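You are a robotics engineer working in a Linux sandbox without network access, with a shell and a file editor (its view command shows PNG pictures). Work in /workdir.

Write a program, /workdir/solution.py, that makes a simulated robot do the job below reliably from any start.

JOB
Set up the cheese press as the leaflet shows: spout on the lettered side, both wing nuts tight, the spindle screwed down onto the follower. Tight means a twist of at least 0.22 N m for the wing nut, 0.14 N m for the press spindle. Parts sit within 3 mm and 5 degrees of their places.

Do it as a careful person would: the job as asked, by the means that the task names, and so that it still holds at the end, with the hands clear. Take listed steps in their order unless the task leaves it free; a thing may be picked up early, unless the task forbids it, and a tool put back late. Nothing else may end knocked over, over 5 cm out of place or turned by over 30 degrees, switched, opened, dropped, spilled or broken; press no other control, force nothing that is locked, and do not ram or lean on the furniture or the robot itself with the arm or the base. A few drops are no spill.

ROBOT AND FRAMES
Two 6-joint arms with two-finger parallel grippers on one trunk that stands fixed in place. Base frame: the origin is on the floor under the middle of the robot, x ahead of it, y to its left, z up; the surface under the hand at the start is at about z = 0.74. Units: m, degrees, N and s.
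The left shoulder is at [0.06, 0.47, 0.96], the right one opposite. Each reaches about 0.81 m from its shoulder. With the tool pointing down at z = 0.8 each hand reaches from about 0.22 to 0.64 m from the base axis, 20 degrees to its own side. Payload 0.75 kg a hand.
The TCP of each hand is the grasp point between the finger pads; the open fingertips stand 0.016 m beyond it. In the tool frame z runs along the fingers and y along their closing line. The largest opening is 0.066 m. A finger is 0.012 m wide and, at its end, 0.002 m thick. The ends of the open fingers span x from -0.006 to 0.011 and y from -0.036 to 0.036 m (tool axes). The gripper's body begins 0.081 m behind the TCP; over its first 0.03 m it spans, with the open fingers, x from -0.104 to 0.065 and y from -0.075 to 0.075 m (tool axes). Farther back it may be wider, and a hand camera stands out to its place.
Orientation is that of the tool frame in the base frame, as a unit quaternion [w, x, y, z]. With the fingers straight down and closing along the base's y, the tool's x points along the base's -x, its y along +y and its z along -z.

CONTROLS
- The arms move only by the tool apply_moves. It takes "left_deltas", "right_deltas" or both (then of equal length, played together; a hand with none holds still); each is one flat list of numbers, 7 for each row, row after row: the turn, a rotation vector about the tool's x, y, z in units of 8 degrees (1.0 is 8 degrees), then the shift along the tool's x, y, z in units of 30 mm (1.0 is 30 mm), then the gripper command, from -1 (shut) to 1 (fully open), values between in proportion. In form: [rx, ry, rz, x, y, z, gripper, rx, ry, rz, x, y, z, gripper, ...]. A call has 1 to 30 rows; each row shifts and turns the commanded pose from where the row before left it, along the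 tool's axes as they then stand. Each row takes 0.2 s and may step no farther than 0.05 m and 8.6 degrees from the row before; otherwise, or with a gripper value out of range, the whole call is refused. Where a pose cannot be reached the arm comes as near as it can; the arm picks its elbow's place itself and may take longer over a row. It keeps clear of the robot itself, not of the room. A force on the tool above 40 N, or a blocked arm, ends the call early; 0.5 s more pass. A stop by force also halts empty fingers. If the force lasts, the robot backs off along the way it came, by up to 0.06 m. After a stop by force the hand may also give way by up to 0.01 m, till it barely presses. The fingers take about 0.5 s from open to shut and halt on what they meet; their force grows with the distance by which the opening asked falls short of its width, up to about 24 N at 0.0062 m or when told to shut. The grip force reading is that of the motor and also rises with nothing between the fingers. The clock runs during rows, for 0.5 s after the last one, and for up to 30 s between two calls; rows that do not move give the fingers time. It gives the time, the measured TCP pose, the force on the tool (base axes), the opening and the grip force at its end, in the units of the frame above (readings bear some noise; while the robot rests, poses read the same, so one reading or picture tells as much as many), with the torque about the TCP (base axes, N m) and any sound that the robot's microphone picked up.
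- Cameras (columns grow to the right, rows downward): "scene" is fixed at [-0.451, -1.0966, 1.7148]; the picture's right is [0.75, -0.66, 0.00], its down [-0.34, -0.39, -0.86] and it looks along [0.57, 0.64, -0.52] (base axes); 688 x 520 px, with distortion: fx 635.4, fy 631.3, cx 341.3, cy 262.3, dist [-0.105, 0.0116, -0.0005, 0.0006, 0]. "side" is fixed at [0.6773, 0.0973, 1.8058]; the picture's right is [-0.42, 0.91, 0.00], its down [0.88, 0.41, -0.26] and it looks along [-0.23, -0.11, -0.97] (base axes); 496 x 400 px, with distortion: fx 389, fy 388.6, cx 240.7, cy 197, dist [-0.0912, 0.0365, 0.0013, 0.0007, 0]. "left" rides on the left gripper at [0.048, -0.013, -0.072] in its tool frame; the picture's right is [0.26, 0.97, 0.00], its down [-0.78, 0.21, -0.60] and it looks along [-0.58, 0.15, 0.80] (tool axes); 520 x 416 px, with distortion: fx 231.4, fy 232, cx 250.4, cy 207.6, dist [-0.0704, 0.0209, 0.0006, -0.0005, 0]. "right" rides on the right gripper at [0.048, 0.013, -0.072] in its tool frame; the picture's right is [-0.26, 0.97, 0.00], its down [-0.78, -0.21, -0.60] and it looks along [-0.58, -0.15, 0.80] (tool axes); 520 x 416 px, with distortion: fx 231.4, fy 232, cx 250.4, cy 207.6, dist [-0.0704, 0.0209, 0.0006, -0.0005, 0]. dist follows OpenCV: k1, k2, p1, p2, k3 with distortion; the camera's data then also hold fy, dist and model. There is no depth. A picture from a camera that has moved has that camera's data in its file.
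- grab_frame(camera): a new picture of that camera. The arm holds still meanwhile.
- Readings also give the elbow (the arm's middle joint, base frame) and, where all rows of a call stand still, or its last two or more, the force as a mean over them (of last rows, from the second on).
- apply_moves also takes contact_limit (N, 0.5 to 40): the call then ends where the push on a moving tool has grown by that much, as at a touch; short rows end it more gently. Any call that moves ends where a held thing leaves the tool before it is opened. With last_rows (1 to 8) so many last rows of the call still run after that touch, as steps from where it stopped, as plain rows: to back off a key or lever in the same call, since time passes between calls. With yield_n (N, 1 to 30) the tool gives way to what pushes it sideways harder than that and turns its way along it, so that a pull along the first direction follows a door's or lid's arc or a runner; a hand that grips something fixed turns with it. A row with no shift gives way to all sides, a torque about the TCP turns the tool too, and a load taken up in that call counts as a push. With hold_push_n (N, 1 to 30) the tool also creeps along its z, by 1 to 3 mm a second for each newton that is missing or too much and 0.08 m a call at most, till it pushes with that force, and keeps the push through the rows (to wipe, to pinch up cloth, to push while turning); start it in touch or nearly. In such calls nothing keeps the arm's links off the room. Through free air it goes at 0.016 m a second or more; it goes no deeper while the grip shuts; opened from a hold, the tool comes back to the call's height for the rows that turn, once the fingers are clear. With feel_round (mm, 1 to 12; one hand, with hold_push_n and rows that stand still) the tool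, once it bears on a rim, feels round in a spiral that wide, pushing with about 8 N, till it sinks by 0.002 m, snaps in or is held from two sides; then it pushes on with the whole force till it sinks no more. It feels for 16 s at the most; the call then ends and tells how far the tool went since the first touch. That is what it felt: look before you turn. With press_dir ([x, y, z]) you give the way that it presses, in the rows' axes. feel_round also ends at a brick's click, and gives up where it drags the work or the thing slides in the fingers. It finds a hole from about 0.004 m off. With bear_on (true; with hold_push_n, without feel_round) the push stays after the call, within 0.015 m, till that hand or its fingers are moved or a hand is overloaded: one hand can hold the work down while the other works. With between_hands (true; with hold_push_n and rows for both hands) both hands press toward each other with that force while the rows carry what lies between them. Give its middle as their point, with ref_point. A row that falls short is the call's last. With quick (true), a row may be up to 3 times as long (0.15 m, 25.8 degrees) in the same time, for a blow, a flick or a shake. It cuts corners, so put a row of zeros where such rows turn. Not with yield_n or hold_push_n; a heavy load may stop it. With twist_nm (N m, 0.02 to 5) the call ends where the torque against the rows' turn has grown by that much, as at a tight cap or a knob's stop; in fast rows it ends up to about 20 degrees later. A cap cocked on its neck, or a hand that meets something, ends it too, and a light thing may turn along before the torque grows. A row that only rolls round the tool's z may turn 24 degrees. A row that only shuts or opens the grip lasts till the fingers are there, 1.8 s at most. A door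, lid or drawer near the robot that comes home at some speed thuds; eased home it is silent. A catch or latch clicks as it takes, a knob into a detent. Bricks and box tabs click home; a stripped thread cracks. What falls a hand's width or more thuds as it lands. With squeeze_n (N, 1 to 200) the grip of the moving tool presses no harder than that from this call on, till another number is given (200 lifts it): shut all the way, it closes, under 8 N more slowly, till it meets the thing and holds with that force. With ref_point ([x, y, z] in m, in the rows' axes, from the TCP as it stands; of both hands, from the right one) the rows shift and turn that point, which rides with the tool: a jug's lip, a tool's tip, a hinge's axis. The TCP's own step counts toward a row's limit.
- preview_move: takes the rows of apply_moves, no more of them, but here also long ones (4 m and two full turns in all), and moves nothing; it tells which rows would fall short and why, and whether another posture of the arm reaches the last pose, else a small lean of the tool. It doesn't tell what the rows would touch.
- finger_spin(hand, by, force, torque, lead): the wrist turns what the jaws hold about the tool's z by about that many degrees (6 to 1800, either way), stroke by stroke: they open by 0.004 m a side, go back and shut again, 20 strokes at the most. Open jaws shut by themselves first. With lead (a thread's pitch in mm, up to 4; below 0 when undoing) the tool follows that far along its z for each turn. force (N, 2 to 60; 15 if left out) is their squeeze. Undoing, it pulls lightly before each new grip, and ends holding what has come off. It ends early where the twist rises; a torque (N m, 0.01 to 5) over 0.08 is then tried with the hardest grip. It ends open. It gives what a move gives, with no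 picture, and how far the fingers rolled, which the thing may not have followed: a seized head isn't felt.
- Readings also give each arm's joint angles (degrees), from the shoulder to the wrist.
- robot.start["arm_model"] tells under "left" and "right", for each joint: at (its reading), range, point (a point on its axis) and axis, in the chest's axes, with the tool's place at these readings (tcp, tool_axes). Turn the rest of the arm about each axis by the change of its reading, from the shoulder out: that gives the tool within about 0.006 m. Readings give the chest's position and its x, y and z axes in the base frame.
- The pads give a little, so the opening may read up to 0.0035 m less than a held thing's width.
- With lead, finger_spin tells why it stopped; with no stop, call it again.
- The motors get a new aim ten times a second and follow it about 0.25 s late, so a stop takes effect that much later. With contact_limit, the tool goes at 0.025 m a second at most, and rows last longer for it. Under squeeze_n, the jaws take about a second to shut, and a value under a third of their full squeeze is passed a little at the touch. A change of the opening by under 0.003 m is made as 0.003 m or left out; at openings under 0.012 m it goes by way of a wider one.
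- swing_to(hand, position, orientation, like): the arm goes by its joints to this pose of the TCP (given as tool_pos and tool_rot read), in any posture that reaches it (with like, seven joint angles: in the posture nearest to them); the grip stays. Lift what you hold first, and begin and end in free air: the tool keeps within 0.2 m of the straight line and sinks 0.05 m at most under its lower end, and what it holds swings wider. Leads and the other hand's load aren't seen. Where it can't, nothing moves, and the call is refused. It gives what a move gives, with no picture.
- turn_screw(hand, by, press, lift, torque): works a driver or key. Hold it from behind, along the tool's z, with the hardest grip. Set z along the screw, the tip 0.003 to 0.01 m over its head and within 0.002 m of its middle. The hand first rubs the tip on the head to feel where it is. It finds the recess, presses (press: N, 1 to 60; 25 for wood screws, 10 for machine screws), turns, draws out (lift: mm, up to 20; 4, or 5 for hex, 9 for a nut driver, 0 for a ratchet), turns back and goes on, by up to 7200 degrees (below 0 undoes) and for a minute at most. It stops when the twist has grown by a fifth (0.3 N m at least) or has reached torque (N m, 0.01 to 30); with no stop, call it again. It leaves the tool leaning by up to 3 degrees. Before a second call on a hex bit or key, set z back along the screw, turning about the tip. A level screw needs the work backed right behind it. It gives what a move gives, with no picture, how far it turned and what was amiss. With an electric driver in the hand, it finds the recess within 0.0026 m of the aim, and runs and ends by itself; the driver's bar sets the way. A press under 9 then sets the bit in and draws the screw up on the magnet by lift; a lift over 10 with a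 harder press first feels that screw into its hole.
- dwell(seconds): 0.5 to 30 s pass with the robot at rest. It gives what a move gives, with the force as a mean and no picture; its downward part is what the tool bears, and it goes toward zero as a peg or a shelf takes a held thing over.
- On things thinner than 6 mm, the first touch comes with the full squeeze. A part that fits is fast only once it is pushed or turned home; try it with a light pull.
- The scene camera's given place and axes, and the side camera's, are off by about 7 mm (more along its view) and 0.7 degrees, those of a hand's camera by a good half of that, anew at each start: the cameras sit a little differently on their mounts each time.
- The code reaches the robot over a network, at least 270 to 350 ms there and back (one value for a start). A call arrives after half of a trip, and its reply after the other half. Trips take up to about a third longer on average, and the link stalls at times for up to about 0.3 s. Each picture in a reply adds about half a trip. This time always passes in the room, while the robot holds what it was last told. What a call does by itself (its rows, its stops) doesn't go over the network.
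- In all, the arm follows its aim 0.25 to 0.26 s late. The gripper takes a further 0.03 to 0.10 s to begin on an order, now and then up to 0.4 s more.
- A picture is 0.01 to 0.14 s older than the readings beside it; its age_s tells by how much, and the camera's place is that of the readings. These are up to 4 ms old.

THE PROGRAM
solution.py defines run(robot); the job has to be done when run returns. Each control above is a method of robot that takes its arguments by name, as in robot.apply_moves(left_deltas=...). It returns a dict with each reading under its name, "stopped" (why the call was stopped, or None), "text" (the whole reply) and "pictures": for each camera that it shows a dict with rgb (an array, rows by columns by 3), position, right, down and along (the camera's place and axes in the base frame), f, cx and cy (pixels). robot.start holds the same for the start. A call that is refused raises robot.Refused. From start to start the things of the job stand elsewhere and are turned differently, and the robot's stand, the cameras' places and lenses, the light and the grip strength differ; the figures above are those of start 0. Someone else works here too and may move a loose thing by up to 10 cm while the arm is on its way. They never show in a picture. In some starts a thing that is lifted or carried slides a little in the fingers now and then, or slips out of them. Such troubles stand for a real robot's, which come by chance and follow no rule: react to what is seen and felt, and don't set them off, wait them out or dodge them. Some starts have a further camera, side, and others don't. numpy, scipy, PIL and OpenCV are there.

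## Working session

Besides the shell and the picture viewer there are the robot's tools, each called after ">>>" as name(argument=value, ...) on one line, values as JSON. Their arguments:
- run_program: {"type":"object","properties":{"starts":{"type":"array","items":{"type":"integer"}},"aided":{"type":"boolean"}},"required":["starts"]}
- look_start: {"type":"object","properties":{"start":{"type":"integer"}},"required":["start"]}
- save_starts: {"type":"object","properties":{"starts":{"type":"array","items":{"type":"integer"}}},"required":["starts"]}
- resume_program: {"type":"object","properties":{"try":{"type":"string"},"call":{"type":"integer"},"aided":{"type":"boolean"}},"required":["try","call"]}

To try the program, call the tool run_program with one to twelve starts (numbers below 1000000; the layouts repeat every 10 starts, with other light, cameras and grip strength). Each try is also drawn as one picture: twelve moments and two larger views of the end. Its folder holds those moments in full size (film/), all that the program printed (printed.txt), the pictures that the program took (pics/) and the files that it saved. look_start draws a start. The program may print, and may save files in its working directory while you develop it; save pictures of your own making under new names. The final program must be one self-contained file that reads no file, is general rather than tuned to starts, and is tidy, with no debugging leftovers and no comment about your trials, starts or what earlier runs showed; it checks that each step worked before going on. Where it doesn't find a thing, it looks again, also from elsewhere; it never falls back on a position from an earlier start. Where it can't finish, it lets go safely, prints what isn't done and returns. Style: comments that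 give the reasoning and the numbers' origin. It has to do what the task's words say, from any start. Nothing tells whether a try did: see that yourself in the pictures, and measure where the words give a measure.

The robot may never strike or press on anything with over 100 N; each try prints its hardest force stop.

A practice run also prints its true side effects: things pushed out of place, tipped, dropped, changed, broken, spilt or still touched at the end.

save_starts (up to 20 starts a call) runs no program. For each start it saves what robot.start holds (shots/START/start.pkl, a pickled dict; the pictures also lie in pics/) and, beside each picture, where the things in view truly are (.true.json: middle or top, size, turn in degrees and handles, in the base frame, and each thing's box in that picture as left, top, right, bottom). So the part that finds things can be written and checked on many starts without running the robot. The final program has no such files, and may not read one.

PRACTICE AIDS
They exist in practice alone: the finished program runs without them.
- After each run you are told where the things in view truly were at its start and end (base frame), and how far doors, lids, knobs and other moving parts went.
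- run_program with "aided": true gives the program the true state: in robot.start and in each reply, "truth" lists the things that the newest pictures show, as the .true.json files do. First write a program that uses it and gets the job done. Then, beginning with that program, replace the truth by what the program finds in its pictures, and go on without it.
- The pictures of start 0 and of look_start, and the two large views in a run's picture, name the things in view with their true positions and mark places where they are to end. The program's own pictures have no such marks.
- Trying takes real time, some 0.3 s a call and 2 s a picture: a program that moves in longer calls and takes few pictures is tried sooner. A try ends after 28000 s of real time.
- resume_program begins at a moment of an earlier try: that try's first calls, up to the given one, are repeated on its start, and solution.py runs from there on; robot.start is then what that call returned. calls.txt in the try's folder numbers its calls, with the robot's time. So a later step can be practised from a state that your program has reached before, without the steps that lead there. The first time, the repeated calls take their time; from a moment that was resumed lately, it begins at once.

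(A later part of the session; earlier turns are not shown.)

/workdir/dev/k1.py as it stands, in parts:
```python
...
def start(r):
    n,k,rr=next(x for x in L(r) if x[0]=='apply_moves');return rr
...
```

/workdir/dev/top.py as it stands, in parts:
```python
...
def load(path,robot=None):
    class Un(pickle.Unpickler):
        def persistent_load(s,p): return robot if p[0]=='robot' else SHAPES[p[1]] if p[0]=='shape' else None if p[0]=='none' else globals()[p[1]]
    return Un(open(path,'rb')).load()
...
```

```bash
cd /workdir; cat src/k_press.py src/l_run.py; cat dev/e11.py dev/build.sh
```

```text
# ---------------------------------------------------------------- assembling

# Heights over the table at which the parts sit. The tray's floor is 3.5 mm thick, and the follower lies on the curd.
MOLD_FOOT, CURD_TOP = 0.0385, 0.097
TUBE_TOP = BASE_TOP + TUBE_LENGTH
BAR_TOP = TUBE_TOP + BAR_HEIGHT
WASHER_TOP = BAR_TOP + WASHER_HEIGHT
# A hole finds its rod from 1.3 mm off. Where a part looks centred and does not go on, these aims are tried next.
STRAIGHT = np.zeros(6)
SEARCH = [STRAIGHT] + [np.r_[place(turn(Z, angle), radius * X), 0, 0, 0]
                       for radius, step in ((0.0013, 72), (0.0024, 45)) for angle in range(0, 360, step)]
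FINGERTIPS = shift(PAD_X, 0, TIP)
# How far from its middle a part has something that has to be turned rightly: the bar's holes, the tray's spout.
SPANS = {'crossbar': ROD_X, 'tray': 0.03}
# The heights at which a threaded part enters, is let go and is seated; its grips; the degrees of a stroke; and the
# torque to be read, which is the task's and 0.13 N m or more for the wrist's friction and doubt. The nut's stroke is
# half a turn and the fingers' play; the knob is taken anew at right angles, which centres the hand both ways.
Screw = namedtuple('Screw', 'mouth end seat turns stroke torque')
NUT = Screw(ROD_TOP, 0.195, WASHER_TOP, NUT_TURNS, 180 + 45, 0.36)
SPINDLE = Screw(BAR_TOP, 0.155, CURD_TOP + 0.045, SPINDLE_TURNS, 270, 0.27)
# The wrist's roll at the end of a stroke, which leaves 55 degrees for tightening, and how far over their grip the
# fingers clear a part that is not yet screwed down.
STROKE_END, SCREW_HOVER = 105, 0.034


class Landing:
    """Brings a held thing down over its seat again and again, and learns by how much the arm has to aim off."""

    def __init__(self, job, hand, seat, mouth, depth, distance=0.15):
        """The seat is a function that gives the pose at a height. The hand will go so deep below the mouth, and the
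        other camera watches from that distance."""
        self.job, self.hand, self.thing, self.seat = job, hand, hand.held, seat
        self.span, self.allowance, self.gain = SPANS.get(self.thing.name, 0), np.zeros(6), 1
        job.travel(hand, self.tool(mouth + 0.022))
        job.look(hand, self.thing)
        job.watch(hand, seat(mouth)[:3, 3], distance, [self.tool(mouth + h) for h in np.linspace(0.04, -depth, 4)])
        job.look(job.other(hand), self.thing)
        hand.move(self.tool(mouth + 0.012))
        job.observe(hand, self.thing)
        self.ways = hand.ways()

    def tool(self, height, twist=STRAIGHT):
        return nudged(self.seat(height), twist) @ inv(self.thing.local)

    def centre(self, height, within, aim=STRAIGHT, press=0.0, tries=8):
        """Dabs down to that height, pressing so much deeper, till the thing is so near the aim.

        The motors' readings tell how the arm misses; the pictures then correct where seat and thing are."""
        def miss():
            return twist_between(nudged(self.seat(height), aim), self.thing.pose) * [1, 1, not press, 0, 0, self.span > 0]

        for _ in range(tries):
            self.hand.dab(self.tool(height - press, aim + self.allowance), self.ways, 0.008 + press)
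            self.allowance, self.gain = self.allowance - self.gain * miss(), 0.5
            self.job.observe(self.hand, self.thing)
            say('peck', err(self.seat(height), self.thing.pose))
            if norm(miss()[:2]) + self.span * abs(miss()[5]) < within and miss()[2] > -0.0015:
                break

    def enter(self, mouth):
        """Centres the thing just over the mouth and starts it in, so gently that a miss does not shift it in the fingers."""
        for aim in SEARCH:
            self.centre(mouth + 0.002, 0.0009, aim)
            self.hand.press(self.tool(mouth - 0.009, aim), 3)
            self.job.observe(self.hand, self.thing)
            say('pressed', err(self.seat(mouth), self.thing.pose))
            if self.job.height(self.thing) < mouth - 0.005:
                return
            self.hand.relax()
        raise Trouble(f'the {self.thing.name} does not go into its place')


class Assembler(Mover):
    """Puts the parts on the base."""

    def seat(self, rod, height):
        """The pose at this height over the table on one rod (0 or 1), or midway between both (None).

        It goes by the rods' tips, which the pictures show together with the part."""
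        tips = np.array([tip.pose[:3, 3] for tip in self.tips])
        pose = self.base.pose @ turn(Z, heading((tips[1] - tips[0]) @ self.base.pose[:3, :3]))
        pose[:3, 3] = tips.mean(0) if rod is None else tips[rod]
        return pose @ shift(0, 0, height - ROD_TOP)

    def height(self, thing):
        return (inv(self.seat(None, 0)) @ thing.pose)[2, 3]

    def observe(self, hand, thing):
        self.look(self.other(hand), thing)
        self.look(hand, thing)
        say('  at', thing.name, round(1000 * self.height(thing), 1), hand.force, hand.gap, true(self, thing))

    def fetch(self, thing, seat, yaws, rise):
        """Picks the thing up so that it can be lowered by so much to the seat; returns by which yaw it is to be turned."""
        hand = self.hand_for(thing)
        for left in reversed(range(4)):
            if choice := self.choose(hand, thing, grasps_of(thing, direct=True), [seat @ yaw for yaw in yaws], rise):
                self.take(hand, thing, choice[0])
                return inv(seat) @ choice[1]
            if left:
                self.rearrange(thing)
        raise Trouble(f'no grasp takes the {thing.name} to its place')

    def set_in(self, thing, yaws, height, mouth):
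        """The left hand lowers a part with a loose fit into the middle of the base.

        At first it has to be within two thirds of what the task allows; that leaves a third for the measurement."""
        hand = self.left
        for share in (0.67, 0.8, 1):
            yaw = self.fetch(thing, self.base.pose @ shift(0, 0, height), yaws, mouth - height + 0.025)
            landing = Landing(self, hand, lambda level: self.base.pose @ shift(0, 0, level) @ yaw, mouth, 0.03, 0.2)
            landing.centre(mouth + 0.002, 0.0012, tries=5)
            landing.centre(height, 0.0008, press=0.002, tries=6)
            self.release(hand, self.base)
            self.observe(hand, thing)
            miss = twist_between(shift(0, 0, height), thing.local)
            askew = max(angle_between(thing.pose[:3, 2], Z), abs(np.degrees(miss[5])) * (len(yaws) == 1))
            say('seated', thing.name, err(shift(0, 0, height), thing.local), true(self, thing))
            # Little of the follower shows in the mold, but once it is in there, the wall holds it within 1.3 mm.
            if max(norm(miss[:2]) / 0.003, miss[2] / 0.004, askew / 5) < (2 if thing.name == 'follower' else share):
                return
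        raise Trouble(f'the {thing.name} sits {1000 * norm(miss[:3]):.1f} mm and {askew:.0f} degrees off')

    def insert(self, thing, rod, mouth, end, force):
        """The right hand starts a thing into its seat, takes it down towards the end with up to that force and lets go."""
        hand = self.right
        yaw = self.fetch(thing, self.seat(rod, end), YAWS[::12 if thing.name == 'crossbar' else 1], mouth - end + 0.026)
        landing = Landing(self, hand, lambda level: self.seat(rod, level) @ yaw, mouth, mouth - end)
        landing.enter(mouth)
        # From here on the thing cannot fall off, whatever happens to the grip.
        with contextlib.suppress(Trouble):
            hand.press(landing.tool(end), force, pivot=self.seat(rod, mouth - 0.025)[:3, 3])
            self.observe(hand, thing)
        self.release(hand, self.base, mouth - self.height(thing) + 0.026)

    def push_home(self, thing, rod, height, top):
        """Pushes with the fingertips on the thing's top, beside its hole, till it sits at that height."""
        hand, start = self.right, self.height(thing)

        def tool(way, level):
            return raised(way, level + top) @ inv(FINGERTIPS)

        way = min([self.seat(rod, 0) @ pointing(azimuth, lean) for azimuth in AZIMUTHS for lean in (0, 5, 10, 15)],
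                  key=lambda way: angle_between(way[:3, 2], -Z) / 15 + norm(twist_between(way, hand.pose)[3:])
                  + sum(strain(hand.side, tool(way, level)) for level in (start + 0.012, height)))
        self.travel(hand, tool(way, start + 0.012))
        hand.grip(0.014 if thing.name == 'tube' else 0.017)
        self.look(hand, thing)
        hand.settle(tool(way, start + 0.006), 0.0015)
        hand.dab(tool(way, start), hand.ways(), 0.006)
        left = hand.press(tool(way, height), 32, 0.005, self.seat(rod, start + top - 0.025)[:3, 3])
        hand.relax()
        self.attach(thing, self.base, spread([1, 1, 2], 1), raised(thing.pose, height + max(left, 0) - start))
        hand.move(raised(hand.pose, max(0.02, ROD_TOP + 0.01 - top - self.height(thing))))
        hand.grip(FULL_GAP)
        self.observe(hand, thing)

    def slip_on(self, thing, rod, height, top):
        """Puts a tube, the crossbar or a washer on its rod or rods, where it is to sit at that height.

        The palm has to stop short of the rod's tip, and what fits loosely may still jam; the fingertips do the rest."""
        if thing.parent is not self.base:
            self.insert(thing, rod, ROD_TOP, *((ROD_TOP + 0.015 - top, 32) if thing.name == 'tube' else (height + 0.002, 8)))
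            self.belief.fade(thing, 1, spread([0, 0, 4], 0))
            self.observe(self.right, thing)
        if self.height(thing) > height + 0.0012:
            self.push_home(thing, rod, height, top)
        miss = twist_between(self.seat(rod, height), thing.pose)
        say('seated', thing.name, err(self.seat(rod, height), thing.pose), true(self, thing))
        if norm(miss[:2]) > 0.004 or miss[2] > 0.0025:
            raise Trouble(f'the {thing.name} sits {1000 * norm(miss[:3]):.1f} mm off')

    def locate(self, thing, rod, screw):
        """Sees from above how high a nut or the spindle sits on its axis and how it is turned. False if it is not there."""
        view = self.look(self.right, self.base)

        def quality(pose):
            self.attach(thing, self.base, spread([0.4, 0.4, 2.5], [1, 1, 8]), pose)
            return view.fit(thing.shape, pose, self.belief.relative(thing, view.camera)[1], self.blockers(thing, view)).quality

        poses = [self.seat(rod, height) @ yaw for height in np.arange(screw.seat, screw.end + 0.004, 0.005)
                 for yaw in YAWS[:len(YAWS) // len(screw.turns)]]
        quality(max(poses, key=quality))
        self.measure(view, thing)
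        say('located', view.fits.get(thing), err(self.seat(rod, screw.seat), thing.pose), true(self, thing))
        return view.fits.get(thing, 0) > thing.shape.trust

    def straddle(self, thing, rod, screw):
        """Brings the open fingers down round a nut or the spindle, with the wrist in the middle of a stroke."""
        hand = self.right

        def tool(height):
            seat = self.seat(rod, screw.seat + height)
            tools = [seat @ turn(Z, heading((inv(seat) @ thing.pose)[:3, 0])) @ each.local for each in screw.turns]
            return min(tools, key=lambda tool: 360 if hand.aim(tool) is None else abs(hand.aim(tool)[5] + 20))

        self.withdraw(self.left)
        for _ in range(3):
            self.travel(hand, tool(SCREW_HOVER))
            if self.locate(thing, rod, screw):
                hand.move(tool(SCREW_HOVER))
                hand.move(tool(0.012))
                self.look(hand)
                hand.settle(tool(0), 0.001)
                return
            self.look_at(hand, self.base)
        thing.lost = True
        self.attach(thing, None, NUDGED, raised(thing.pose, TABLE - thing.pose[2, 3]))
        raise Trouble(f'the {thing.name} is not on its thread')

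    def tighten(self, torque):
        """Rolls on in steps of about 0.1 N m till the wrist holds that torque. False if its range ends first."""
        hand = self.right
        while hand.torque < torque and hand.command[5] < JOINT_HIGH[5] - 8:
            hand.roll(hand.command[5] + 2.5, 2.5)
            say('step', hand.angles[5].round(1), hand.force, round(hand.torque, 2), hand.gap)
        return hand.torque >= torque

    def screw_down(self, thing, screw):
        """Turns stroke by stroke till the twist rises, and then tightens.

        A stop comes 0.25 s late, so the way forward is slow. The pads are long enough to stay at one height."""
        hand, grasp = self.right, screw.turns[0]
        for _ in range(30):
            hand.grip(grasp.width)
            if hand.gap > grasp.width + 0.006:
                raise Trouble(f'the fingers closed to only {hand.gap * 1000:.1f} mm on the {thing.name}')
            stopped = hand.roll(STROKE_END, 6, twist_nm=0.1)
            say('stroke', hand.angles[5].round(1), hand.force, round(hand.torque, 2), hand.gap, err(thing.pose, hand.pose)[:18], true(self, thing))
            tight = (stopped or hand.torque > 0.12) and self.tighten(screw.torque)
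            hand.relax(keep=0.5)
            hand.grip(grasp.opening)
            if tight:
                return
            hand.roll(hand.command[5] - screw.stroke, 24)
        raise Trouble(f'the {thing.name} turns without getting tight')

    def screw_on(self, thing, rod, screw):
        """Turns a nut or the spindle upright, lets it down onto its thread and screws it tight."""
        hand = self.right
        if thing.parent is not self.base:
            self.withdraw(self.left)
            self.find(hand, thing)
            self.insert(thing, rod, screw.mouth, screw.end, 4)
        self.straddle(thing, rod, screw)
        self.screw_down(thing, screw)
        hand.move(raised(hand.pose, SCREW_HOVER))
        hand.grip(FULL_GAP)
        self.locate(thing, rod, screw)
        self.watch(hand, thing.pose[:3, 3], 0.15, [hand.pose])
        self.belief.fade(thing, 1, spread([0, 0, 2], 0))
        self.observe(hand, thing)
        if self.height(thing) > screw.seat + 0.005:
            raise Trouble(f'the {thing.name} is stuck {1000 * (self.height(thing) - screw.seat):.0f} mm too high')


# --------------------------------------------------------------------- the job

# A scene that is not as it should be can also leave a search or a fit with nothing to work on.
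FAULTS = Trouble, ArithmeticError, LookupError, TypeError, ValueError, cv2.error


class Job(Assembler):
    def let_go(self, hand):
        """Empties the hand: it lays down what it holds, or opens and rises from what it touches."""
        thing = hand.held
        if thing and not thing.lost:
            hand.relax()
            hand.move(raised(hand.pose, 0.02))
            spots = self.free_spots([hand], thing, [yaw @ thing.picked_at for yaw in YAWS[::2]])
            self.put_down(hand, min(spots, key=lambda spot: sum(strain(hand.side, raised(spot, height) @ inv(thing.local))
                                                                for height in (0, HOVER))))
        elif thing:
            hand.held = None
            self.attach(thing, None, NUDGED, raised(thing.pose, TABLE - thing.pose[2, 3]))
        if hand.gap < 0.06:
            hand.relax()
            hand.grip(hand.gap + 0.016)
            with contextlib.suppress(Trouble):
                hand.move(raised(hand.pose, 0.03))
            hand.grip(FULL_GAP)

    def insist(self, step, *arguments):
        """Tries a step up to five times, each time with empty hands and after finding what has got lost."""
        for left in reversed(range(5)):
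            try:
                for hand in self.hands:
                    self.let_go(hand)
                for thing in self.things:
                    if thing.lost:
                        self.find(self.nearest_hands(thing)[0], thing)
                return step(*arguments)
            except FAULTS as trouble:
                say('TROUBLE', trouble, '' if isinstance(trouble, Trouble) else traceback.format_exc())
                if not left:
                    raise

    def bring_nearer(self):
        """A laden base is only dragged if it has to be, since the tray creeps on it."""
        if too_far_from_right(self.rods()[None])[0] > UPRIGHT_LIMIT - UPRIGHT_REACH:
            self.bring_near(too_far_from_right)

    def steps(self):
        """The leaflet's steps: what is done, how, the kind of part that is needed, and further arguments."""
        yield 'find the parts', self.survey, None
        yield 'read the lettering', self.read_lettering, None
        yield 'bring the base within reach', self.bring_near, None, too_far_from_both
        yield 'set the tray in', self.set_in, 'tray', YAWS[:1], BASE_TOP, 0.048
        yield 'set the mold in', self.set_in, 'mold', YAWS, MOLD_FOOT, 0.0555
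        yield 'set the follower in', self.set_in, 'follower', YAWS, CURD_TOP, 0.1235
        yield 'bring the rods within reach', self.bring_nearer, None
        for rod in (0, 1):
            yield f'put tube {rod + 1} on', self.slip_on, 'tube', rod, BASE_TOP, TUBE_LENGTH
        yield 'put the crossbar on', self.slip_on, 'crossbar', None, TUBE_TOP, BAR_HEIGHT
        for rod in (0, 1):
            yield f'put washer {rod + 1} on', self.slip_on, 'washer', rod, BAR_TOP, WASHER_HEIGHT
        for rod in (0, 1):
            yield f'screw wing nut {rod + 1} tight', self.screw_on, 'nut', rod, NUT
        yield 'screw the spindle down', self.screw_on, 'spindle', None, SPINDLE

    def do(self, step, kind, *arguments):
        """Of two like parts, the nearer one comes first."""
        spare = [thing for thing in self.named(kind) if not thing.parent]
        spare.sort(key=lambda thing: norm(thing.pose[:3, 3] - SHOULDER['right']))
        self.insist(step, *spare[:1], *arguments)

    def clear_away(self):
        for action, hand in itertools.product((self.let_go, self.withdraw), self.hands):
            with contextlib.suppress(*FAULTS):
                action(hand)


def run(robot):
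    job = Job(robot)
    steps = list(job.steps())
    try:
        while steps:
            job.do(*steps[0][1:])
            steps.pop(0)
        print('The cheese press is set up.')
    except FAULTS as trouble:
        print(f'Stopped, since {trouble}. Not done: ' + '; '.join(step[0] for step in steps) + '.')
    finally:
        job.clear_away()
NAMES='found survey nearleft tray mold filled near tube1 tubes bar washer1 washers nut1 nuts spindle'.split()
def run(robot):
    robot=Logged(robot)
    J=resumed(robot,FROM) if FROM else Dev(robot)
    try:
        for n,s in list(zip(NAMES,J.steps()))[NAMES.index(FROM)+1 if FROM else 0:]:
            J.do(*s[1:]);say('t',robot.t);save_state(J,n)
        say('ALL DONE')
    except Exception: say(traceback.format_exc())
    try: J.clear_away()
    except Exception: say(traceback.format_exc())
    dev_end()
FROM=os.environ.get('FROM','')
#!/bin/sh
# usage: build.sh [experiment file]  -> dev solution.py
cd /workdir; cat src/*.py dev/draw.py dev/tail.py "$@" > solution.py; python3 -m py_compile solution.py
python3 dev/lint.py
```

```bash
cd /workdir; cat dev/tail.py; cat dev/off.py; cat dev/ed.py; cat dev/lint.py; cat dev/seg.sh
```

```text
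# ===== dev hooks =====
import pickle,time,traceback,os,base64,zlib
np.set_printoptions(precision=4, suppress=True, linewidth=200)
LOG=[];NGRAB=[0];TXT=open('dev.txt','w');T0=time.time()
def say(*a):
    print(f'[{len(LOG)}]',*a,file=TXT,flush=True)
class Logged:
    def __init__(s,robot): s.r=robot; s.start=robot.start; s.Refused=robot.Refused; s.truth={}; s.t=0
    def __getattr__(s,name):
        f=getattr(s.r,name)
        def call(**k):
            r=f(**k); LOG.append((name,k,{a:b for a,b in r.items() if a!='pictures'})); NGRAB[0]+=name=='grab_frame'; s.t=r.get('t',s.t); s.last=r
            if r.get('stopped'): say('STOPPED',name,r['stopped'])
            return r
        return call
def dev_end():
    pickle.dump(LOG,open('log.pkl','wb'));pickle.dump(SNAPS,open('snaps.pkl','wb')); say('end',round(time.time()-T0),'s real', round(time.process_time()),'cpu')
import io
def save_state(job,name):
    ids={id(v):('shape',k) for k,v in SHAPES.items()};ids[id(GRIPPER)]=('g','GRIPPER')
    class Pk(pickle.Pickler):
        def persistent_id(s,o):
            if o is job.robot: return ('robot',0)
            if isinstance(o,type) and globals().get(o.__name__) is o: return ('g',o.__name__)
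            if isinstance(o,View): return ('none',0)
            return ids.get(id(o))
    with open(name+'.state','wb') as f: Pk(f).dump(job)
    say('CHECKPOINT',name,'call',len(LOG))
def load_state(robot,path):
    class Un(pickle.Unpickler):
        def persistent_load(s,p): return robot if p[0]=='robot' else SHAPES[p[1]] if p[0]=='shape' else None if p[0]=='none' else globals()[p[1]]
    J=Un(open(path,'rb')).load()
    if not getattr(J,'tips',None): J.tips=[J.belief.put(Thing('tip',SHAPES['tip'],J.base,shift(s*ROD_X,0,ROD_TOP)),spread([.7,.7,.3],.05)) for s in SIGNS]
    return J
NPIC=[0];SNAPS=[]
def snap(job,view): return dict(grab=NGRAB[0],call=len(LOG),side=view.hand.side,camera=view.camera.pose.copy(),hand=view.hand.pose.copy(),gap=view.hand.gap,angles=view.angles.copy(),things=[(t.name,t.pose.copy(),t.parent and t.parent.name) for t in job.things+job.tips],fits={job.things.index(t):q for t,q in getattr(view,'fits',{}).items() if t in job.things})
def shot(job,view,tag=''):
    NPIC[0]+=1;im=overlay(view,[(t.shape,t.pose) for t in job.things],[(t.shape,t.pose) for t in job.tips]);os.makedirs('o',exist_ok=True)
    cv2.putText(im,f'{NPIC[0]} c{len(LOG)} {view.hand.side} {tag}',(4,20),0,.7,(0,255,255),2);cv2.imwrite(f'o/{NPIC[0]:03d}.jpg',im)
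    SNAPS.append(snap(job,view))
    say('look',NPIC[0],view.hand.side,tag,' '.join(f'{t.name[:3]}{q*100:.0f}' for t,q in getattr(view,'fits',{}).items()))
def err(a,b):
    t=twist_between(a,b);return f'{(t[:3]*1000).round(1)} {np.degrees(t[3:]).round(1)}'
class Dev(Job):
    def look(s,hand,*a,view=None):
        v=Job.look(s,hand,*a,view=view)
        if view is None: shot(s,v)
        return v
    def take(s,hand,thing,grasp):
        say('TAKE',thing.name,hand.side,'lean',round(angle_between((thing.pose@grasp.local)[:3,2],-Z)),hand.aim(thing.pose@grasp.local))
        Job.take(s,hand,thing,grasp);say('took',hand.gap,err(inv(grasp.local),thing.local))
def true(J,thing):
    c=[t for t in J.robot.last.get('truth') or [] if KIND[t['name']]==thing.name]
    if not c: return '-'
    t=min(c,key=lambda t:norm(np.array(t['centre'])-place(thing.pose,thing.shape.middle)));return f"TRUE {t['centre'][:2]} z{(t['foot_top_z'][0]-TABLE)*1000:.0f}-{(t['foot_top_z'][1]-TABLE)*1000:.0f} yaw{t['yaw']:.0f} tilt{t['tilt']}"
def resumed(robot,name):
    import glob
    if not robot.start: return load_state(robot,os.environ.get('STATE') or sorted(glob.glob(f'/workdir/runs/*_start20/{name}.state'))[-1])
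    best=None
    for f in sorted(glob.glob(f'/workdir/runs/*/{name}.state'))[::-1]:
        try: J=load_state(robot,f)
        except Exception: continue
        d=max(abs(h.angles-h.read_angles(robot.start)).max() for h in J.hands)
        if best is None or d<best[0]-.02: best=(d,f,J)
    say('state',best[:2]);return best[2]
# loads the dev build offline with a kinematic stand-in robot; pictures are blank, so only logic is tested
import sys,os,numpy as np
import tempfile;os.chdir(tempfile.mkdtemp(prefix='off'))
exec(compile(open('/workdir/solution.py').read(),'solution.py','exec'))
class Fake:
    Refused=KeyError
    def __init__(s): s.start={};s.J=None
    def reply(s):
        r=dict(stopped=None,text='',t=0)
        for h,M in s.pose.items():
            r[h+'_tool_pos']=M[:3,3].tolist();r[h+'_tool_rot']=np.roll(Rotation.from_matrix(M[:3,:3]).as_quat(),1).tolist();q=joint_angles(h,M)
            r[h+'_joint angles']=np.insert(q*JOINT_SIGN[h],2,0).tolist();r[h+'_finger_gap']=s.gap[h];r[h+'_wrist_force']=[0,0,0];r[h+'_ft_torque']=[0,0,.5*(getattr(s,'n',0)>2)]
        return r
    def apply_moves(s,**k):
        for hand in s.J.hands:
            h=hand.side
            if h+'_deltas' in k:
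                for row in np.reshape(k[h+'_deltas'],(-1,7)):
                    assert norm(row[3:6])*.03<.05 and (norm(row[:3])*8<8.6 or norm(row[:2])<1e-6 and abs(row[2])<=3.0001),row
                    s.cmd[h]=s.cmd[h]@nudged(np.eye(4),np.r_[row[3:6]*.03,np.radians(row[:3]*8)]);s.gap[h]=max(.033*(row[6]+1),s.width)
                if 'feel_round' in k: s.cmd[h]=raised(s.cmd[h],-.008)
                q=joint_angles(h,s.cmd[h]);s.pose[h]=chain(h,q+hand.friction(q)[0])[2]
        return s.reply()
_fr=Hand.friction
Hand.friction=lambda s,a:(_fr(s,a)[0],np.zeros(6)+1e-4)
F=Fake();F.width=0;_load=load_state
def load_state(robot,path):
    J=F.J=_load(robot,path);F.pose={h.side:chain(h.side,h.angles)[2] for h in J.hands};F.cmd={h.side:chain(h.side,h.command)[2] for h in J.hands};F.gap={h.side:h.gap for h in J.hands};exec(os.environ.get('PRE',''),globals(),dict(J=J));return J
class V: pass
def look(s,hand,*a,view=None):
    v=V();v.fits={t:1 for t in s.things};v.hand=hand;v.eye=hand.camera.pose[:3,3];return v
Dev.look=look;_take=Dev.take
def take(s,hand,thing,grasp,*a,**k): F.width=grasp.width;_take(s,hand,thing,grasp,*a,**k)
Dev.take=take
_drag=Dev.drag
def drag(s,*a): F.width=.006;_drag(s,*a)
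Dev.drag=drag
def find(s,hand,thing):
    thing.lost=False
    if thing.name in RIGHTING and angle_between(thing.pose[:3,2],Z)<62: thing.local=shift(*thing.pose[:2,3],TABLE)@turn(Z,heading(thing.pose[:3,0]))
    if thing.name=='nut' and angle_between(thing.pose[:3,2],Z)<40: thing.local=shift(*thing.pose[:2,3],TABLE)@turn(Z,heading(thing.pose[:3,0]))
Dev.find=find
def locate(s,thing,rod,screw):
    F.width=0;F.n=0;s.attach(thing,s.base,NUDGED,s.seat(rod,screw.seat)@turn(Z,30));return True
Dev.locate=locate
_roll=Hand.roll
def roll(s,*a,**k):
    F.n+=bool(k);r=_roll(s,*a,**k);return 'twist' if F.n>2 else r
Hand.roll=roll
run(F);print(open('dev.txt').read()[-int(sys.argv[1]) if len(sys.argv)>1 else -2500:])
import re
def sub(f,a,b,count=1):
    p='/workdir/src/'+f;s=open(p).read();assert s.count(a)>=1,(f,a);assert count!=1 or s.count(a)==1,(f,a,s.count(a));open(p,'w').write(s.replace(a,b))
def between(f,a,b,new):
    p='/workdir/src/'+f;s=open(p).read();assert s.count(a)==1,(f,a);i=s.index(a);j=s.index(b,i+1) if b else len(s);open(p,'w').write(s[:i]+new+s[j:])
# poor man's pyflakes: undefined global names and unknown attributes
import ast,builtins,sys,symtable
src=open('/workdir/solution.py').read();tree=ast.parse(src);top=symtable.symtable(src,'s','exec')
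known={s.get_name() for s in top.get_symbols() if s.is_assigned() or s.is_imported() or s.is_namespace()}|set(dir(builtins));used=set()
def walk(t):
    for s in t.get_symbols():
        if s.is_referenced() and (s.is_global() or t is top):
            used.add(s.get_name())
            if s.get_name() not in known: print('undefined',s.get_name(),'in',t.get_name())
    for c in t.get_children(): walk(c)
walk(top)
stored={n.attr for n in ast.walk(tree) if isinstance(n,ast.Attribute) and isinstance(n.ctx,ast.Store)}|{n.name for n in ast.walk(tree) if isinstance(n,ast.FunctionDef)}|{t.id for c in ast.walk(tree) if isinstance(c,ast.ClassDef) for n in c.body if isinstance(n,ast.Assign) for t in ast.walk(n) if isinstance(t,ast.Name)}
for n in ast.walk(tree):
    if isinstance(n,ast.Attribute) and isinstance(n.value,ast.Name) and n.value.id in('self','hand','thing','view','J') and n.attr not in stored: print('attr?',n.value.id,n.attr,n.lineno)
if len(sys.argv)>1:
    print('unused',sorted(known-set(dir(builtins))-used))
    loaded={n.attr for n in ast.walk(tree) if isinstance(n,ast.Attribute) and isinstance(n.ctx,ast.Load)}
    print('unused methods',[n.name for c in ast.walk(tree) if isinstance(c,ast.ClassDef) for n in c.body if isinstance(n,ast.FunctionDef) and n.name not in loaded and n.name[0]!='_'])
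#!/bin/sh
# seg.sh run a b [grep -v pattern]
awk -F'[][]' -v a=$2 -v b=$3 '$2+0>=a && $2+0<=b' /workdir/runs/$1*/dev.txt | grep -v "${4:-look \|  press}" | sed 's/  */ /g; s/\[ /[/g; s/ \]/]/g; s/STOPPED apply_moves stopped//; s/; the commanded.*//' | cut -c1-${5:-170}
```

```bash
cd /workdir; cat dev/u1.py; cat dev/u2.py; for k in 50 51 52 53 54 55 56 57 58 59; do echo == $k; grep -a -E 'TROUBLE|CHECKPOINT|STOPPED' runs/024_start$k/dev.txt | cut -c1-110 | tr '\n' '|' | cut -c1-1100; echo; done
```

```text
from top import *
M={'foot':Shape(.004).circle(.0035,.0588),'rim':Shape(.004).circle(.0198,.0588),'nubs':Shape(.002),'spout':Shape(.002)}
for a in SIGNS:
    M['spout'].line([a*.0112,-.1,.02],[a*.0112,-.064,.02])
    for b in SIGNS: M['nubs'].ring((.003,.0095),.0028,x=a*.037,y=b*.037,rims=(False,False))
M={k:v.done() for k,v in M.items()};ims=[]
for run in ('024_start58','024_start54','024_start52','024_start57','024_start59','024_start50'):
    L=pickle.load(open(f'/workdir/runs/{run}/log.pkl','rb'));n=0
    for s in snaps(run):
        T=[t for t in L[s['call']-1][2].get('truth') or [] if 'tray' in t['name']]
        P=[t for t in s['things'] if t[0]=='tray' and not t[2]]
        if not T or not P or s['gap']<.06: continue
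        P=P[0][1];T=T[0]
        if norm(place(P,SHAPES['tray'].middle)[:2]-T['centre'][:2])>.012 or norm(P[:3,3]-s['camera'][:3,3])>.28 or 20<angle_between(P[:3,2],Z)<160 or max(s['fits'].values(),default=0)<.5: continue
        if T['tilt']<90 and n>3: continue
        n+=1
        v=snap_view(s);U=P if P[2,2]>0 else P@shift(0,0,.02)@turn(Y,180);D=U@shift(0,0,.02)@turn(Y,180);C=np.diag(spread(1.5,1)**2)
        fu=v.fit(SHAPES['tray'],U,C);fd=v.fit(SHAPES['tray'],D,C);U=nudged(U,fu.twist)
        o={k:v.fit(m,U,np.diag(spread(.3,.2)**2),[(SHAPES['tray'],U@shift(0,0,-.001))] if k=='foot' else []) for k,m in M.items()}
        print(run[-2:],s['call'],'tilt',T['tilt'],'d',round(norm(U[:3,3]-v.eye),2),'ang',round(angle_between(v.eye-U[:3,3],Z)),f'up {fu.quality:.2f} down {fd.quality:.2f}',' '.join(f'{k} {f.quality:.2f}/{f.points}' for k,f in o.items()))
        if len(ims)<8 and (T['tilt']>90 or n<2): c=v.project(U[:3,3]);ims.append(cv2.resize(cv2.getRectSubPix(cv2.imread(s['file']),(200,200),tuple(c)),None,fx=2,fy=2))
mont(ims,'/workdir/v/o.png',4,1)
from top import *
J=load('/workdir/runs/024_start55/nut1.state')
nut=[t for t in J.named('nut') if not t.parent][0];h=J.right
print(nut.pose.round(3),angle_between(nut.pose[:3,2],Z))
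G=grasps_of(nut);print(len(G),len(grasps_of(nut,True)))
for g in G:
    t=nut.pose@g.local
    print(g.width,round(angle_between(t[:3,2],-Z)),round(heading(t[:2,2])),round(strain('right',t),2),round(strain('right',raised(t,HOVER)),2),round(strain('left',t),2))
print([len(s) for s in J.better_places([h],nut)])
== 50
[30] CHECKPOINT found call 30|[41] CHECKPOINT survey call 41|[183] CHECKPOINT nearleft call 183|[208] TROUBLE no grasp for the tray |[278] CHECKPOINT tray call 278|[325] CHECKPOINT mold call 325|[375] CHECKPOINT filled call 375|[375] CHECKPOINT near call 375|[457] CHECKPOINT tube1 call 457|[539] CHECKPOINT tubes call 539|[589] CHECKPOINT bar call 589|[631] CHECKPOINT washer1 call 631|[673] CHECKPOINT washers call 673|[881] STOPPED apply_moves stopped in row 14 (right hand): the torque grew by the amount asked; the commanded p|[888] STOPPED apply_moves stopped in row 1 (right hand): the held thing left the tool; the commanded pose is n|[1093] TROUBLE the nut turns without getting tight |[1109] TROUBLE the nut is not on its thread |[1158] TROUBLE no grasp for the nut |[1161] TROUBLE no grasp for the nut |[1164] TROUBLE no grasp for the nut |

== 51
[30] CHECKPOINT found call 30|[39] CHECKPOINT survey call 39|[43] TROUBLE the crossbar is not where it was |[157] CHECKPOINT nearleft call 157|[192] CHECKPOINT tray call 192|[266] CHECKPOINT mold call 266|[307] CHECKPOINT filled call 307|[307] CHECKPOINT near call 307|[380] CHECKPOINT tube1 call 380|[437] STOPPED apply_moves stopped in row 2 (right hand): the force on the tool passed its limit at 40 N (the r|[462] STOPPED apply_moves stopped in row 3 (right hand): the force on the tool passed its limit at 40 N (the r|[467] TROUBLE the tube sits 143.2 mm off |[499] CHECKPOINT tubes call 499|[566] STOPPED apply_moves stopped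 in row 3 (right hand): the force on the tool passed its limit at 40 N (the r|[571] TROUBLE the crossbar sits 35.3 mm off |[598] TROUBLE the crossbar sits 35.4 mm off |[614] STOPPED apply_moves stopped in row 3 (right hand): the force on the tool passed its limit at 47 N (the r|[619] TROUBLE the crossbar sits 35.3 mm off |[638] STOPPED apply_moves stopped in row 2 (right hand): the force on the tool passed its limit at 46 N (the r|[643] TROUBLE the crossbar sits 35.

== 52
[79] CHECKPOINT found call 79|[86] CHECKPOINT survey call 86|[250] CHECKPOINT nearleft call 250|[253] TROUBLE the tray is not where it was |[271] STOPPED apply_moves stopped in row 23 (left hand): the arm was blocked (forearm on something outside); t|[271] TROUBLE the left hand was stopped on its way: stopped in row 23 (left hand): the arm was blocked (forear|[293] STOPPED apply_moves stopped in row 9 (left hand): the held thing left the tool; the commanded pose is no|[293] TROUBLE the tray slipped out of the fingers |[302] TROUBLE no grasp for the tray |[302] TROUBLE no grasp for the tray |

== 53
[30] CHECKPOINT found call 30|[41] CHECKPOINT survey call 41|[150] CHECKPOINT nearleft call 150|[185] CHECKPOINT tray call 185|[216] CHECKPOINT mold call 216|[273] CHECKPOINT filled call 273|[273] CHECKPOINT near call 273|[464] TROUBLE the tube does not go into its place |[689] TROUBLE the tube does not go into its place |[821] TROUBLE the right hand does not reach [0.288 0.025 1.012] |[1028] TROUBLE the tube does not go into its place |[1255] TROUBLE the tube does not go into its place |

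== 54
[103] TROUBLE did not find: mold |[156] CHECKPOINT found call 156|[167] CHECKPOINT survey call 167|[295] CHECKPOINT nearleft call 295|[305] TROUBLE the fingers closed to 11.2 mm on the tray |[365] STOPPED apply_moves stopped in row 6 (left hand): the held thing left the tool; the commanded pose is no|[365] TROUBLE the tray slipped out of the fingers |[409] STOPPED apply_moves stopped in row 9 (left hand): the arm was blocked (forearm on something outside); th|[460] CHECKPOINT tray call 460|[496] CHECKPOINT mold call 496|[547] CHECKPOINT filled call 547|[547] CHECKPOINT near call 547|[627] CHECKPOINT tube1 call 627|[717] TROUBLE the tube sits 6.2 mm off |[729] CHECKPOINT tubes call 729|[950] CHECKPOINT bar call 950|[997] CHECKPOINT washer1 call 997|[1057] CHECKPOINT washers call 1057|[1210] STOPPED apply_moves stopped in row 8 (right hand): the torque grew by the amount asked; the commanded p|[1221] CHECKPOINT nut1 call 1221|[1384] STOPPED apply_moves stopped in row 17 (right hand): the torque grew by the amount asked; the commanded |[1408] CHECKPOINT nuts call 1408|[1516] STOPPED app

== 55
[30] CHECKPOINT found call 30|[35] CHECKPOINT survey call 35|[226] CHECKPOINT nearleft call 226|[268] CHECKPOINT tray call 268|[314] CHECKPOINT mold call 314|[363] CHECKPOINT filled call 363|[363] CHECKPOINT near call 363|[453] CHECKPOINT tube1 call 453|[527] CHECKPOINT tubes call 527|[579] CHECKPOINT bar call 579|[624] CHECKPOINT washer1 call 624|[666] CHECKPOINT washers call 666|[792] STOPPED apply_moves stopped in row 6 (right hand): the torque grew by the amount asked; the commanded po|[805] CHECKPOINT nut1 call 805|[810] TROUBLE no grasp for the nut |[813] TROUBLE no grasp for the nut |[816] TROUBLE no grasp for the nut |[819] TROUBLE no grasp for the nut |[822] TROUBLE no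 grasp for the nut |

== 56
[30] CHECKPOINT found call 30|[38] CHECKPOINT survey call 38|[143] CHECKPOINT nearleft call 143|[191] CHECKPOINT tray call 191|[194] TROUBLE the mold is not where it was |[244] CHECKPOINT mold call 244|[294] CHECKPOINT filled call 294|[294] CHECKPOINT near call 294|[454] TROUBLE the tube does not go into its place |[533] CHECKPOINT tube1 call 533|[718] TROUBLE the tube does not go into its place |[900] TROUBLE the tube does not go into its place |[1036] CHECKPOINT tubes call 1036|[1081] CHECKPOINT bar call 1081|[1121] CHECKPOINT washer1 call 1121|[1132] TROUBLE the fingers closed to 0.0 mm on the washer |[1186] CHECKPOINT washers call 1186|[1332] STOPPED apply_moves stopped in row 19 (right hand): the torque grew by the amount asked; the commanded |[1407] STOPPED apply_moves stopped in row 21 (right hand): the torque grew by the amount asked; the commanded |[1549] TROUBLE the nut turns without getting tight |[1565] TROUBLE the nut is not on its thread |[1633] TROUBLE the nut is nowhere to be seen |[1691] TROUBLE the nut is nowhere to be seen |[1749] TROUBLE the nut is nowhere to be s

== 57
[30] CHECKPOINT found call 30|[33] CHECKPOINT survey call 33|[213] CHECKPOINT nearleft call 213|[217] TROUBLE the tray is not where it was |[246] TROUBLE no grasp for the tray |[246] TROUBLE no grasp for the tray |[246] TROUBLE no grasp for the tray |[246] TROUBLE no grasp for the tray |

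== 58
[30] CHECKPOINT found call 30|[39] CHECKPOINT survey call 39|[177] CHECKPOINT nearleft call 177|[213] STOPPED apply_moves stopped in row 12 (left hand): the arm was blocked (hand on something outside); the |[213] TROUBLE the left hand was stopped on its way: stopped in row 12 (left hand): the arm was blocked (hand o|[218] STOPPED apply_moves stopped in row 4 (left hand): the arm was blocked; the commanded pose is now the mea|[295] TROUBLE no grasp takes the tray to its place |[306] STOPPED apply_moves stopped in row 11 (left hand): the held thing left the tool; the commanded pose is n|[306] TROUBLE the tray slipped out of the fingers |[327] STOPPED apply_moves stopped in row 8 (left hand): the arm was blocked (forearm on something outside); th|[327] TROUBLE the left hand was stopped on its way: stopped in row 8 (left hand): the arm was blocked (forearm|[330] STOPPED apply_moves stopped in row 16 (left hand): the arm was blocked; the commanded pose is now the me|[330] TROUBLE the left hand was stopped on its way: stopped in row 16 (left hand): the arm was blocked; the co|[335] STOPPED

== 59
[30] CHECKPOINT found call 30|[41] CHECKPOINT survey call 41|[187] CHECKPOINT nearleft call 187|[211] TROUBLE no grasp for the tray |[211] TROUBLE no grasp for the tray |[211] TROUBLE no grasp for the tray |[211] TROUBLE no grasp for the tray |[211] TROUBLE no grasp for the tray |
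```

```bash
cd /workdir; python3 - <<'E'
import pickle,numpy as np
s=pickle.load(open('shots/0/start.pkl','rb'))
p=s['pictures']['left'];print({k:v for k,v in p.items() if k!='rgb'});print(s['left_tool_pos'],s['left_tool_rot'])
L=pickle.load(open('runs/024_start54/log.pkl','rb'))
print(L[1300][0],{k:v for k,v in L[1300][2].items() if k not in('truth','text')})
for a,b in((1205,1216),(1380,1404),(1512,1530)):
  for i in range(a,b):
    n,k,r=L[i]
    if n=='apply_moves' and 'right_deltas' in k: print(i+1,len(k['right_deltas'])//7,r['right_tool_pos'],r['right_joint angles'][-1],r['right_ft_torque'][2],r['right_finger_gap'],r['right_wrist_force'])
  print()
E
ls runs/024_start54/pics | head -5; cat runs/024_start54/pics/$(ls runs/024_start54/pics | grep json | sed -n 100p) | head -40
```

```text
{'position': array([0.228 , 0.0754, 1.1332]), 'right': array([-0.2513,  0.9678,  0.0143]), 'down': array([0.7816, 0.1942, 0.5927]), 'along': array([ 0.5708,  0.1601, -0.8052]), 'f': 231.4, 'cx': 250.4, 'cy': 207.6, 'fy': 232.0, 'dist': array([-0.0704,  0.0209,  0.0006, -0.0005,  0.    ]), 'model': 'radial', 'age_s': 0.111}
[0.2745, 0.0894, 1.0609] [-0.004, 0.002, 1.0, 0.006]
apply_moves {'stopped': None, 't': 2803.0, 'left_tool_pos': [0.2618, 0.0981, 0.985], 'left_tool_rot': [0.127, 0.24, 0.842, -0.466], 'left_wrist_force': [-0.1, -0.3, 0.8], 'left_mean force': [0.03, 0.0, -0.18], 'left_ft_torque': [0.01, 0.0, -0.01], 'left_finger_gap': 0.0661, 'left_finger_force': 0.1, 'left_joint angles': [45.0, -3.5, 0.0, 128.3, 80.6, 37.8, -48.0], 'left_elbow': [0.0892, 0.4409, 1.2628], 'right_tool_pos': [0.2718, -0.0322, 0.9555], 'right_tool_rot': [0.74, -0.053, 0.666, 0.08], 'right_wrist_force': [-0.8, -1.6, -1.2], 'right_mean force': [-0.09, -2.8, -1.72], 'right_ft_torque': [-0.01, -0.05, 0.02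], 'right_finger_gap': 0.0605, 'right_finger_force': 0.1, 'right_joint angles': [87.6, 34.7, 0.0, 108.1, -104.2, 87.0, 145.5], 'right_elbow': [0.0689, -0.2509, 1.1732], "right joints allow a turn about the tool's z of": [30.0, -320.0], 'chest position': [-0.0001, -0.0, 0.96], 'chest axes': [[1.0, 0.0, 0.0], [0.0, 1.0, 0.0], [0.0, 0.0, 1.0]], 'hardest press of base, trunk or arm so far': '43 N', 'stops so far': 1}
1206 1 [0.4335, -0.1121, 0.9435] 104.1 -0.01 0.0577 [2.7, 4.2, 1.2]
1207 10 [0.4333, -0.1118, 0.9438] -120.5 0.02 0.0577 [-2.6, -3.0, -1.5]
1208 1 [0.4333, -0.1116, 0.9439] -120.8 0.01 0.0217 [-2.2, -1.5, -0.9]
1209 30 [0.434, -0.1114, 0.9437] 56.5 0.0 0.022 [1.0, 0.5, 0.3]
1210 8 [0.4332, -0.1121, 0.9439] 100.7 0.02 0.0224 [1.5, 1.1, 1.1]
1211 1 [0.4332, -0.1122, 0.9439] 101.6 0.24 0.0224 [-2.1, -3.1, 0.2]
1212 1 [0.4331, -0.1121, 0.9439] 103.2 0.36 0.0227 [-0.6, -0.8, -0.4]
1213 1 [0.4331, -0.1121, 0.9439] 103.0 0.06 0.0227 [-2.7, -2.9, 0.7]
1214 1 [0.4331, -0.112, 0.944] 103.0 -0.02 0.0577 [-2.3, -1.6, -1.3]
1215 6 [0.4343, -0.1115, 0.9773] 103.0 0.0 0.0577 [6.1, 5.5, 2.9]
1216 1 [0.4339, -0.1114, 0.9749] 103.0 0.02 0.0658 [7.2, 6.8, 3.1]

1381 1 [0.2661, -0.0237, 0.9485] 104.6 0.04 0.0584 [-1.6, -4.7, -1.8]
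1382 10 [0.2662, -0.0234, 0.9485] -119.9 0.02 0.0584 [1.0, 3.3, 0.9]
1383 1 [0.266, -0.0237, 0.9485] -120.1 -0.02 0.0224 [-2.7, -4.1, -0.9]
1384 30 [0.2661, -0.0211, 0.9491] -24.9 0.03 0.022 [-0.8, -4.1, -2.3]
1385 1 [0.2662, -0.021, 0.9492] -23.4 0.1 0.0224 [0.0, 0.1, 0.3]
1386 1 [0.2663, -0.0209, 0.9493] -21.4 0.15 0.0224 [0.4, -1.2, -0.5]
1387 1 [0.2664, -0.0208, 0.9493] -19.0 0.19 0.0224 [0.1, -1.1, 0.2]
1388 1 [0.2665, -0.0208, 0.9493] -16.7 0.19 0.0224 [0.5, -2.8, -0.5]
1389 1 [0.2666, -0.0209, 0.9493] -14.2 0.23 0.0224 [-0.7, -2.7, 0.7]
1390 1 [0.2668, -0.021, 0.9493] -11.9 0.22 0.0227 [-0.1, -2.4, 0.3]
1391 1 [0.2669, -0.021, 0.9493] -9.1 0.19 0.0227 [1.2, 0.3, 0.3]
1392 1 [0.2669, -0.0211, 0.9493] -7.0 0.21 0.0227 [0.2, -1.0, 0.1]
1393 1 [0.267, -0.0211, 0.9493] -4.1 0.22 0.0227 [-0.5, -1.1, 0.0]
1394 1 [0.2671, -0.0212, 0.9493] -2.0 0.21 0.0227 [-1.2, -2.3, -0.5]
1395 1 [0.2671, -0.0214, 0.9493] 0.8 0.23 0.0227 [-2.6, -6.0, 0.5]
1396 1 [0.2672, -0.0214, 0.9493] 3.2 0.24 0.0227 [0.6, 0.7, -0.6]
1397 1 [0.2673, -0.0214, 0.9493] 5.4 0.27 0.0227 [1.2, 0.1, 0.1]
1398 1 [0.2673, -0.0215, 0.9493] 7.6 0.32 0.0227 [1.8, 1.8, 1.8]
1399 1 [0.2674, -0.0214, 0.9493] 10.2 0.36 0.0227 [2.6, 1.5, 1.3]
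1400 1 [0.2674, -0.0215, 0.9493] 9.9 0.11 0.0227 [-2.4, -4.3, 0.5]
1401 1 [0.2677, -0.021, 0.9492] 9.9 0.01 0.0577 [2.2, 4.7, 2.2]
1402 6 [0.2673, -0.0208, 0.9803] 9.7 -0.02 0.0577 [-0.9, -1.4, -1.8]
1403 1 [0.2671, -0.0217, 0.9816] 9.7 -0.04 0.0658 [-2.7, -7.4, -3.8]

1513 1 [0.3485, -0.0658, 0.9571] 105.0 -0.01 0.0584 [-2.6, -4.2, -1.3]
1514 12 [0.3482, -0.0664, 0.9575] -164.6 -0.02 0.0584 [-2.5, -3.3, -1.0]
1515 1 [0.3486, -0.0664, 0.9576] -164.7 0.0 0.0403 [-1.6, -1.4, -0.4]
1516 30 [0.349, -0.0658, 0.9569] -41.7 -0.19 0.0403 [1.8, 3.4, 2.1]
1517 1 [0.3488, -0.0659, 0.957] -41.7 0.14 0.0403 [-1.9, -4.5, -0.7]
1518 1 [0.3489, -0.066, 0.957] -39.4 0.17 0.0403 [-2.6, -3.4, 0.1]
1519 1 [0.3489, -0.066, 0.957] -37.2 0.18 0.0403 [-0.3, -2.3, -0.3]
1520 1 [0.349, -0.0661, 0.957] -34.6 0.24 0.0403 [-2.4, -3.4, -0.9]
1521 1 [0.349, -0.0662, 0.957] -32.0 0.22 0.0403 [-2.3, -4.2, -0.5]
1522 1 [0.3489, -0.0661, 0.957] -29.9 0.25 0.0403 [0.1, -1.3, 0.1]
1523 1 [0.3489, -0.0662, 0.9571] -27.6 0.29 0.0403 [-2.2, -4.2, 0.3]
1524 1 [0.349, -0.0661, 0.957] -28.0 -0.06 0.0403 [2.2, 3.3, 1.5]
1525 1 [0.348, -0.0667, 0.9574] -28.9 0.02 0.0584 [-1.4, 0.3, 0.1]
1526 6 [0.3474, -0.0677, 0.9881] -30.2 -0.02 0.0584 [2.2, 3.4, 0.7]
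1527 1 [0.3475, -0.0675, 0.9881] -30.2 0.0 0.0661 [4.3, 6.1, 1.0]

000_left.json
000_left.png
000_right.json
000_right.png
000_scene.json
{"position": [0.4222, -0.513, 0.8716], "right": [0.407, 0.9115, -0.0586], "down": [0.7547, -0.2995, 0.5838], "along": [0.5147, -0.2819, -0.8098], "f": 231.4, "cx": 250.4, "cy": 207.6, "fy": 232.0, "dist": [-0.0704, 0.0209, 0.0006, -0.0005, 0], "model": "radial", "age_s": 0.054}
```

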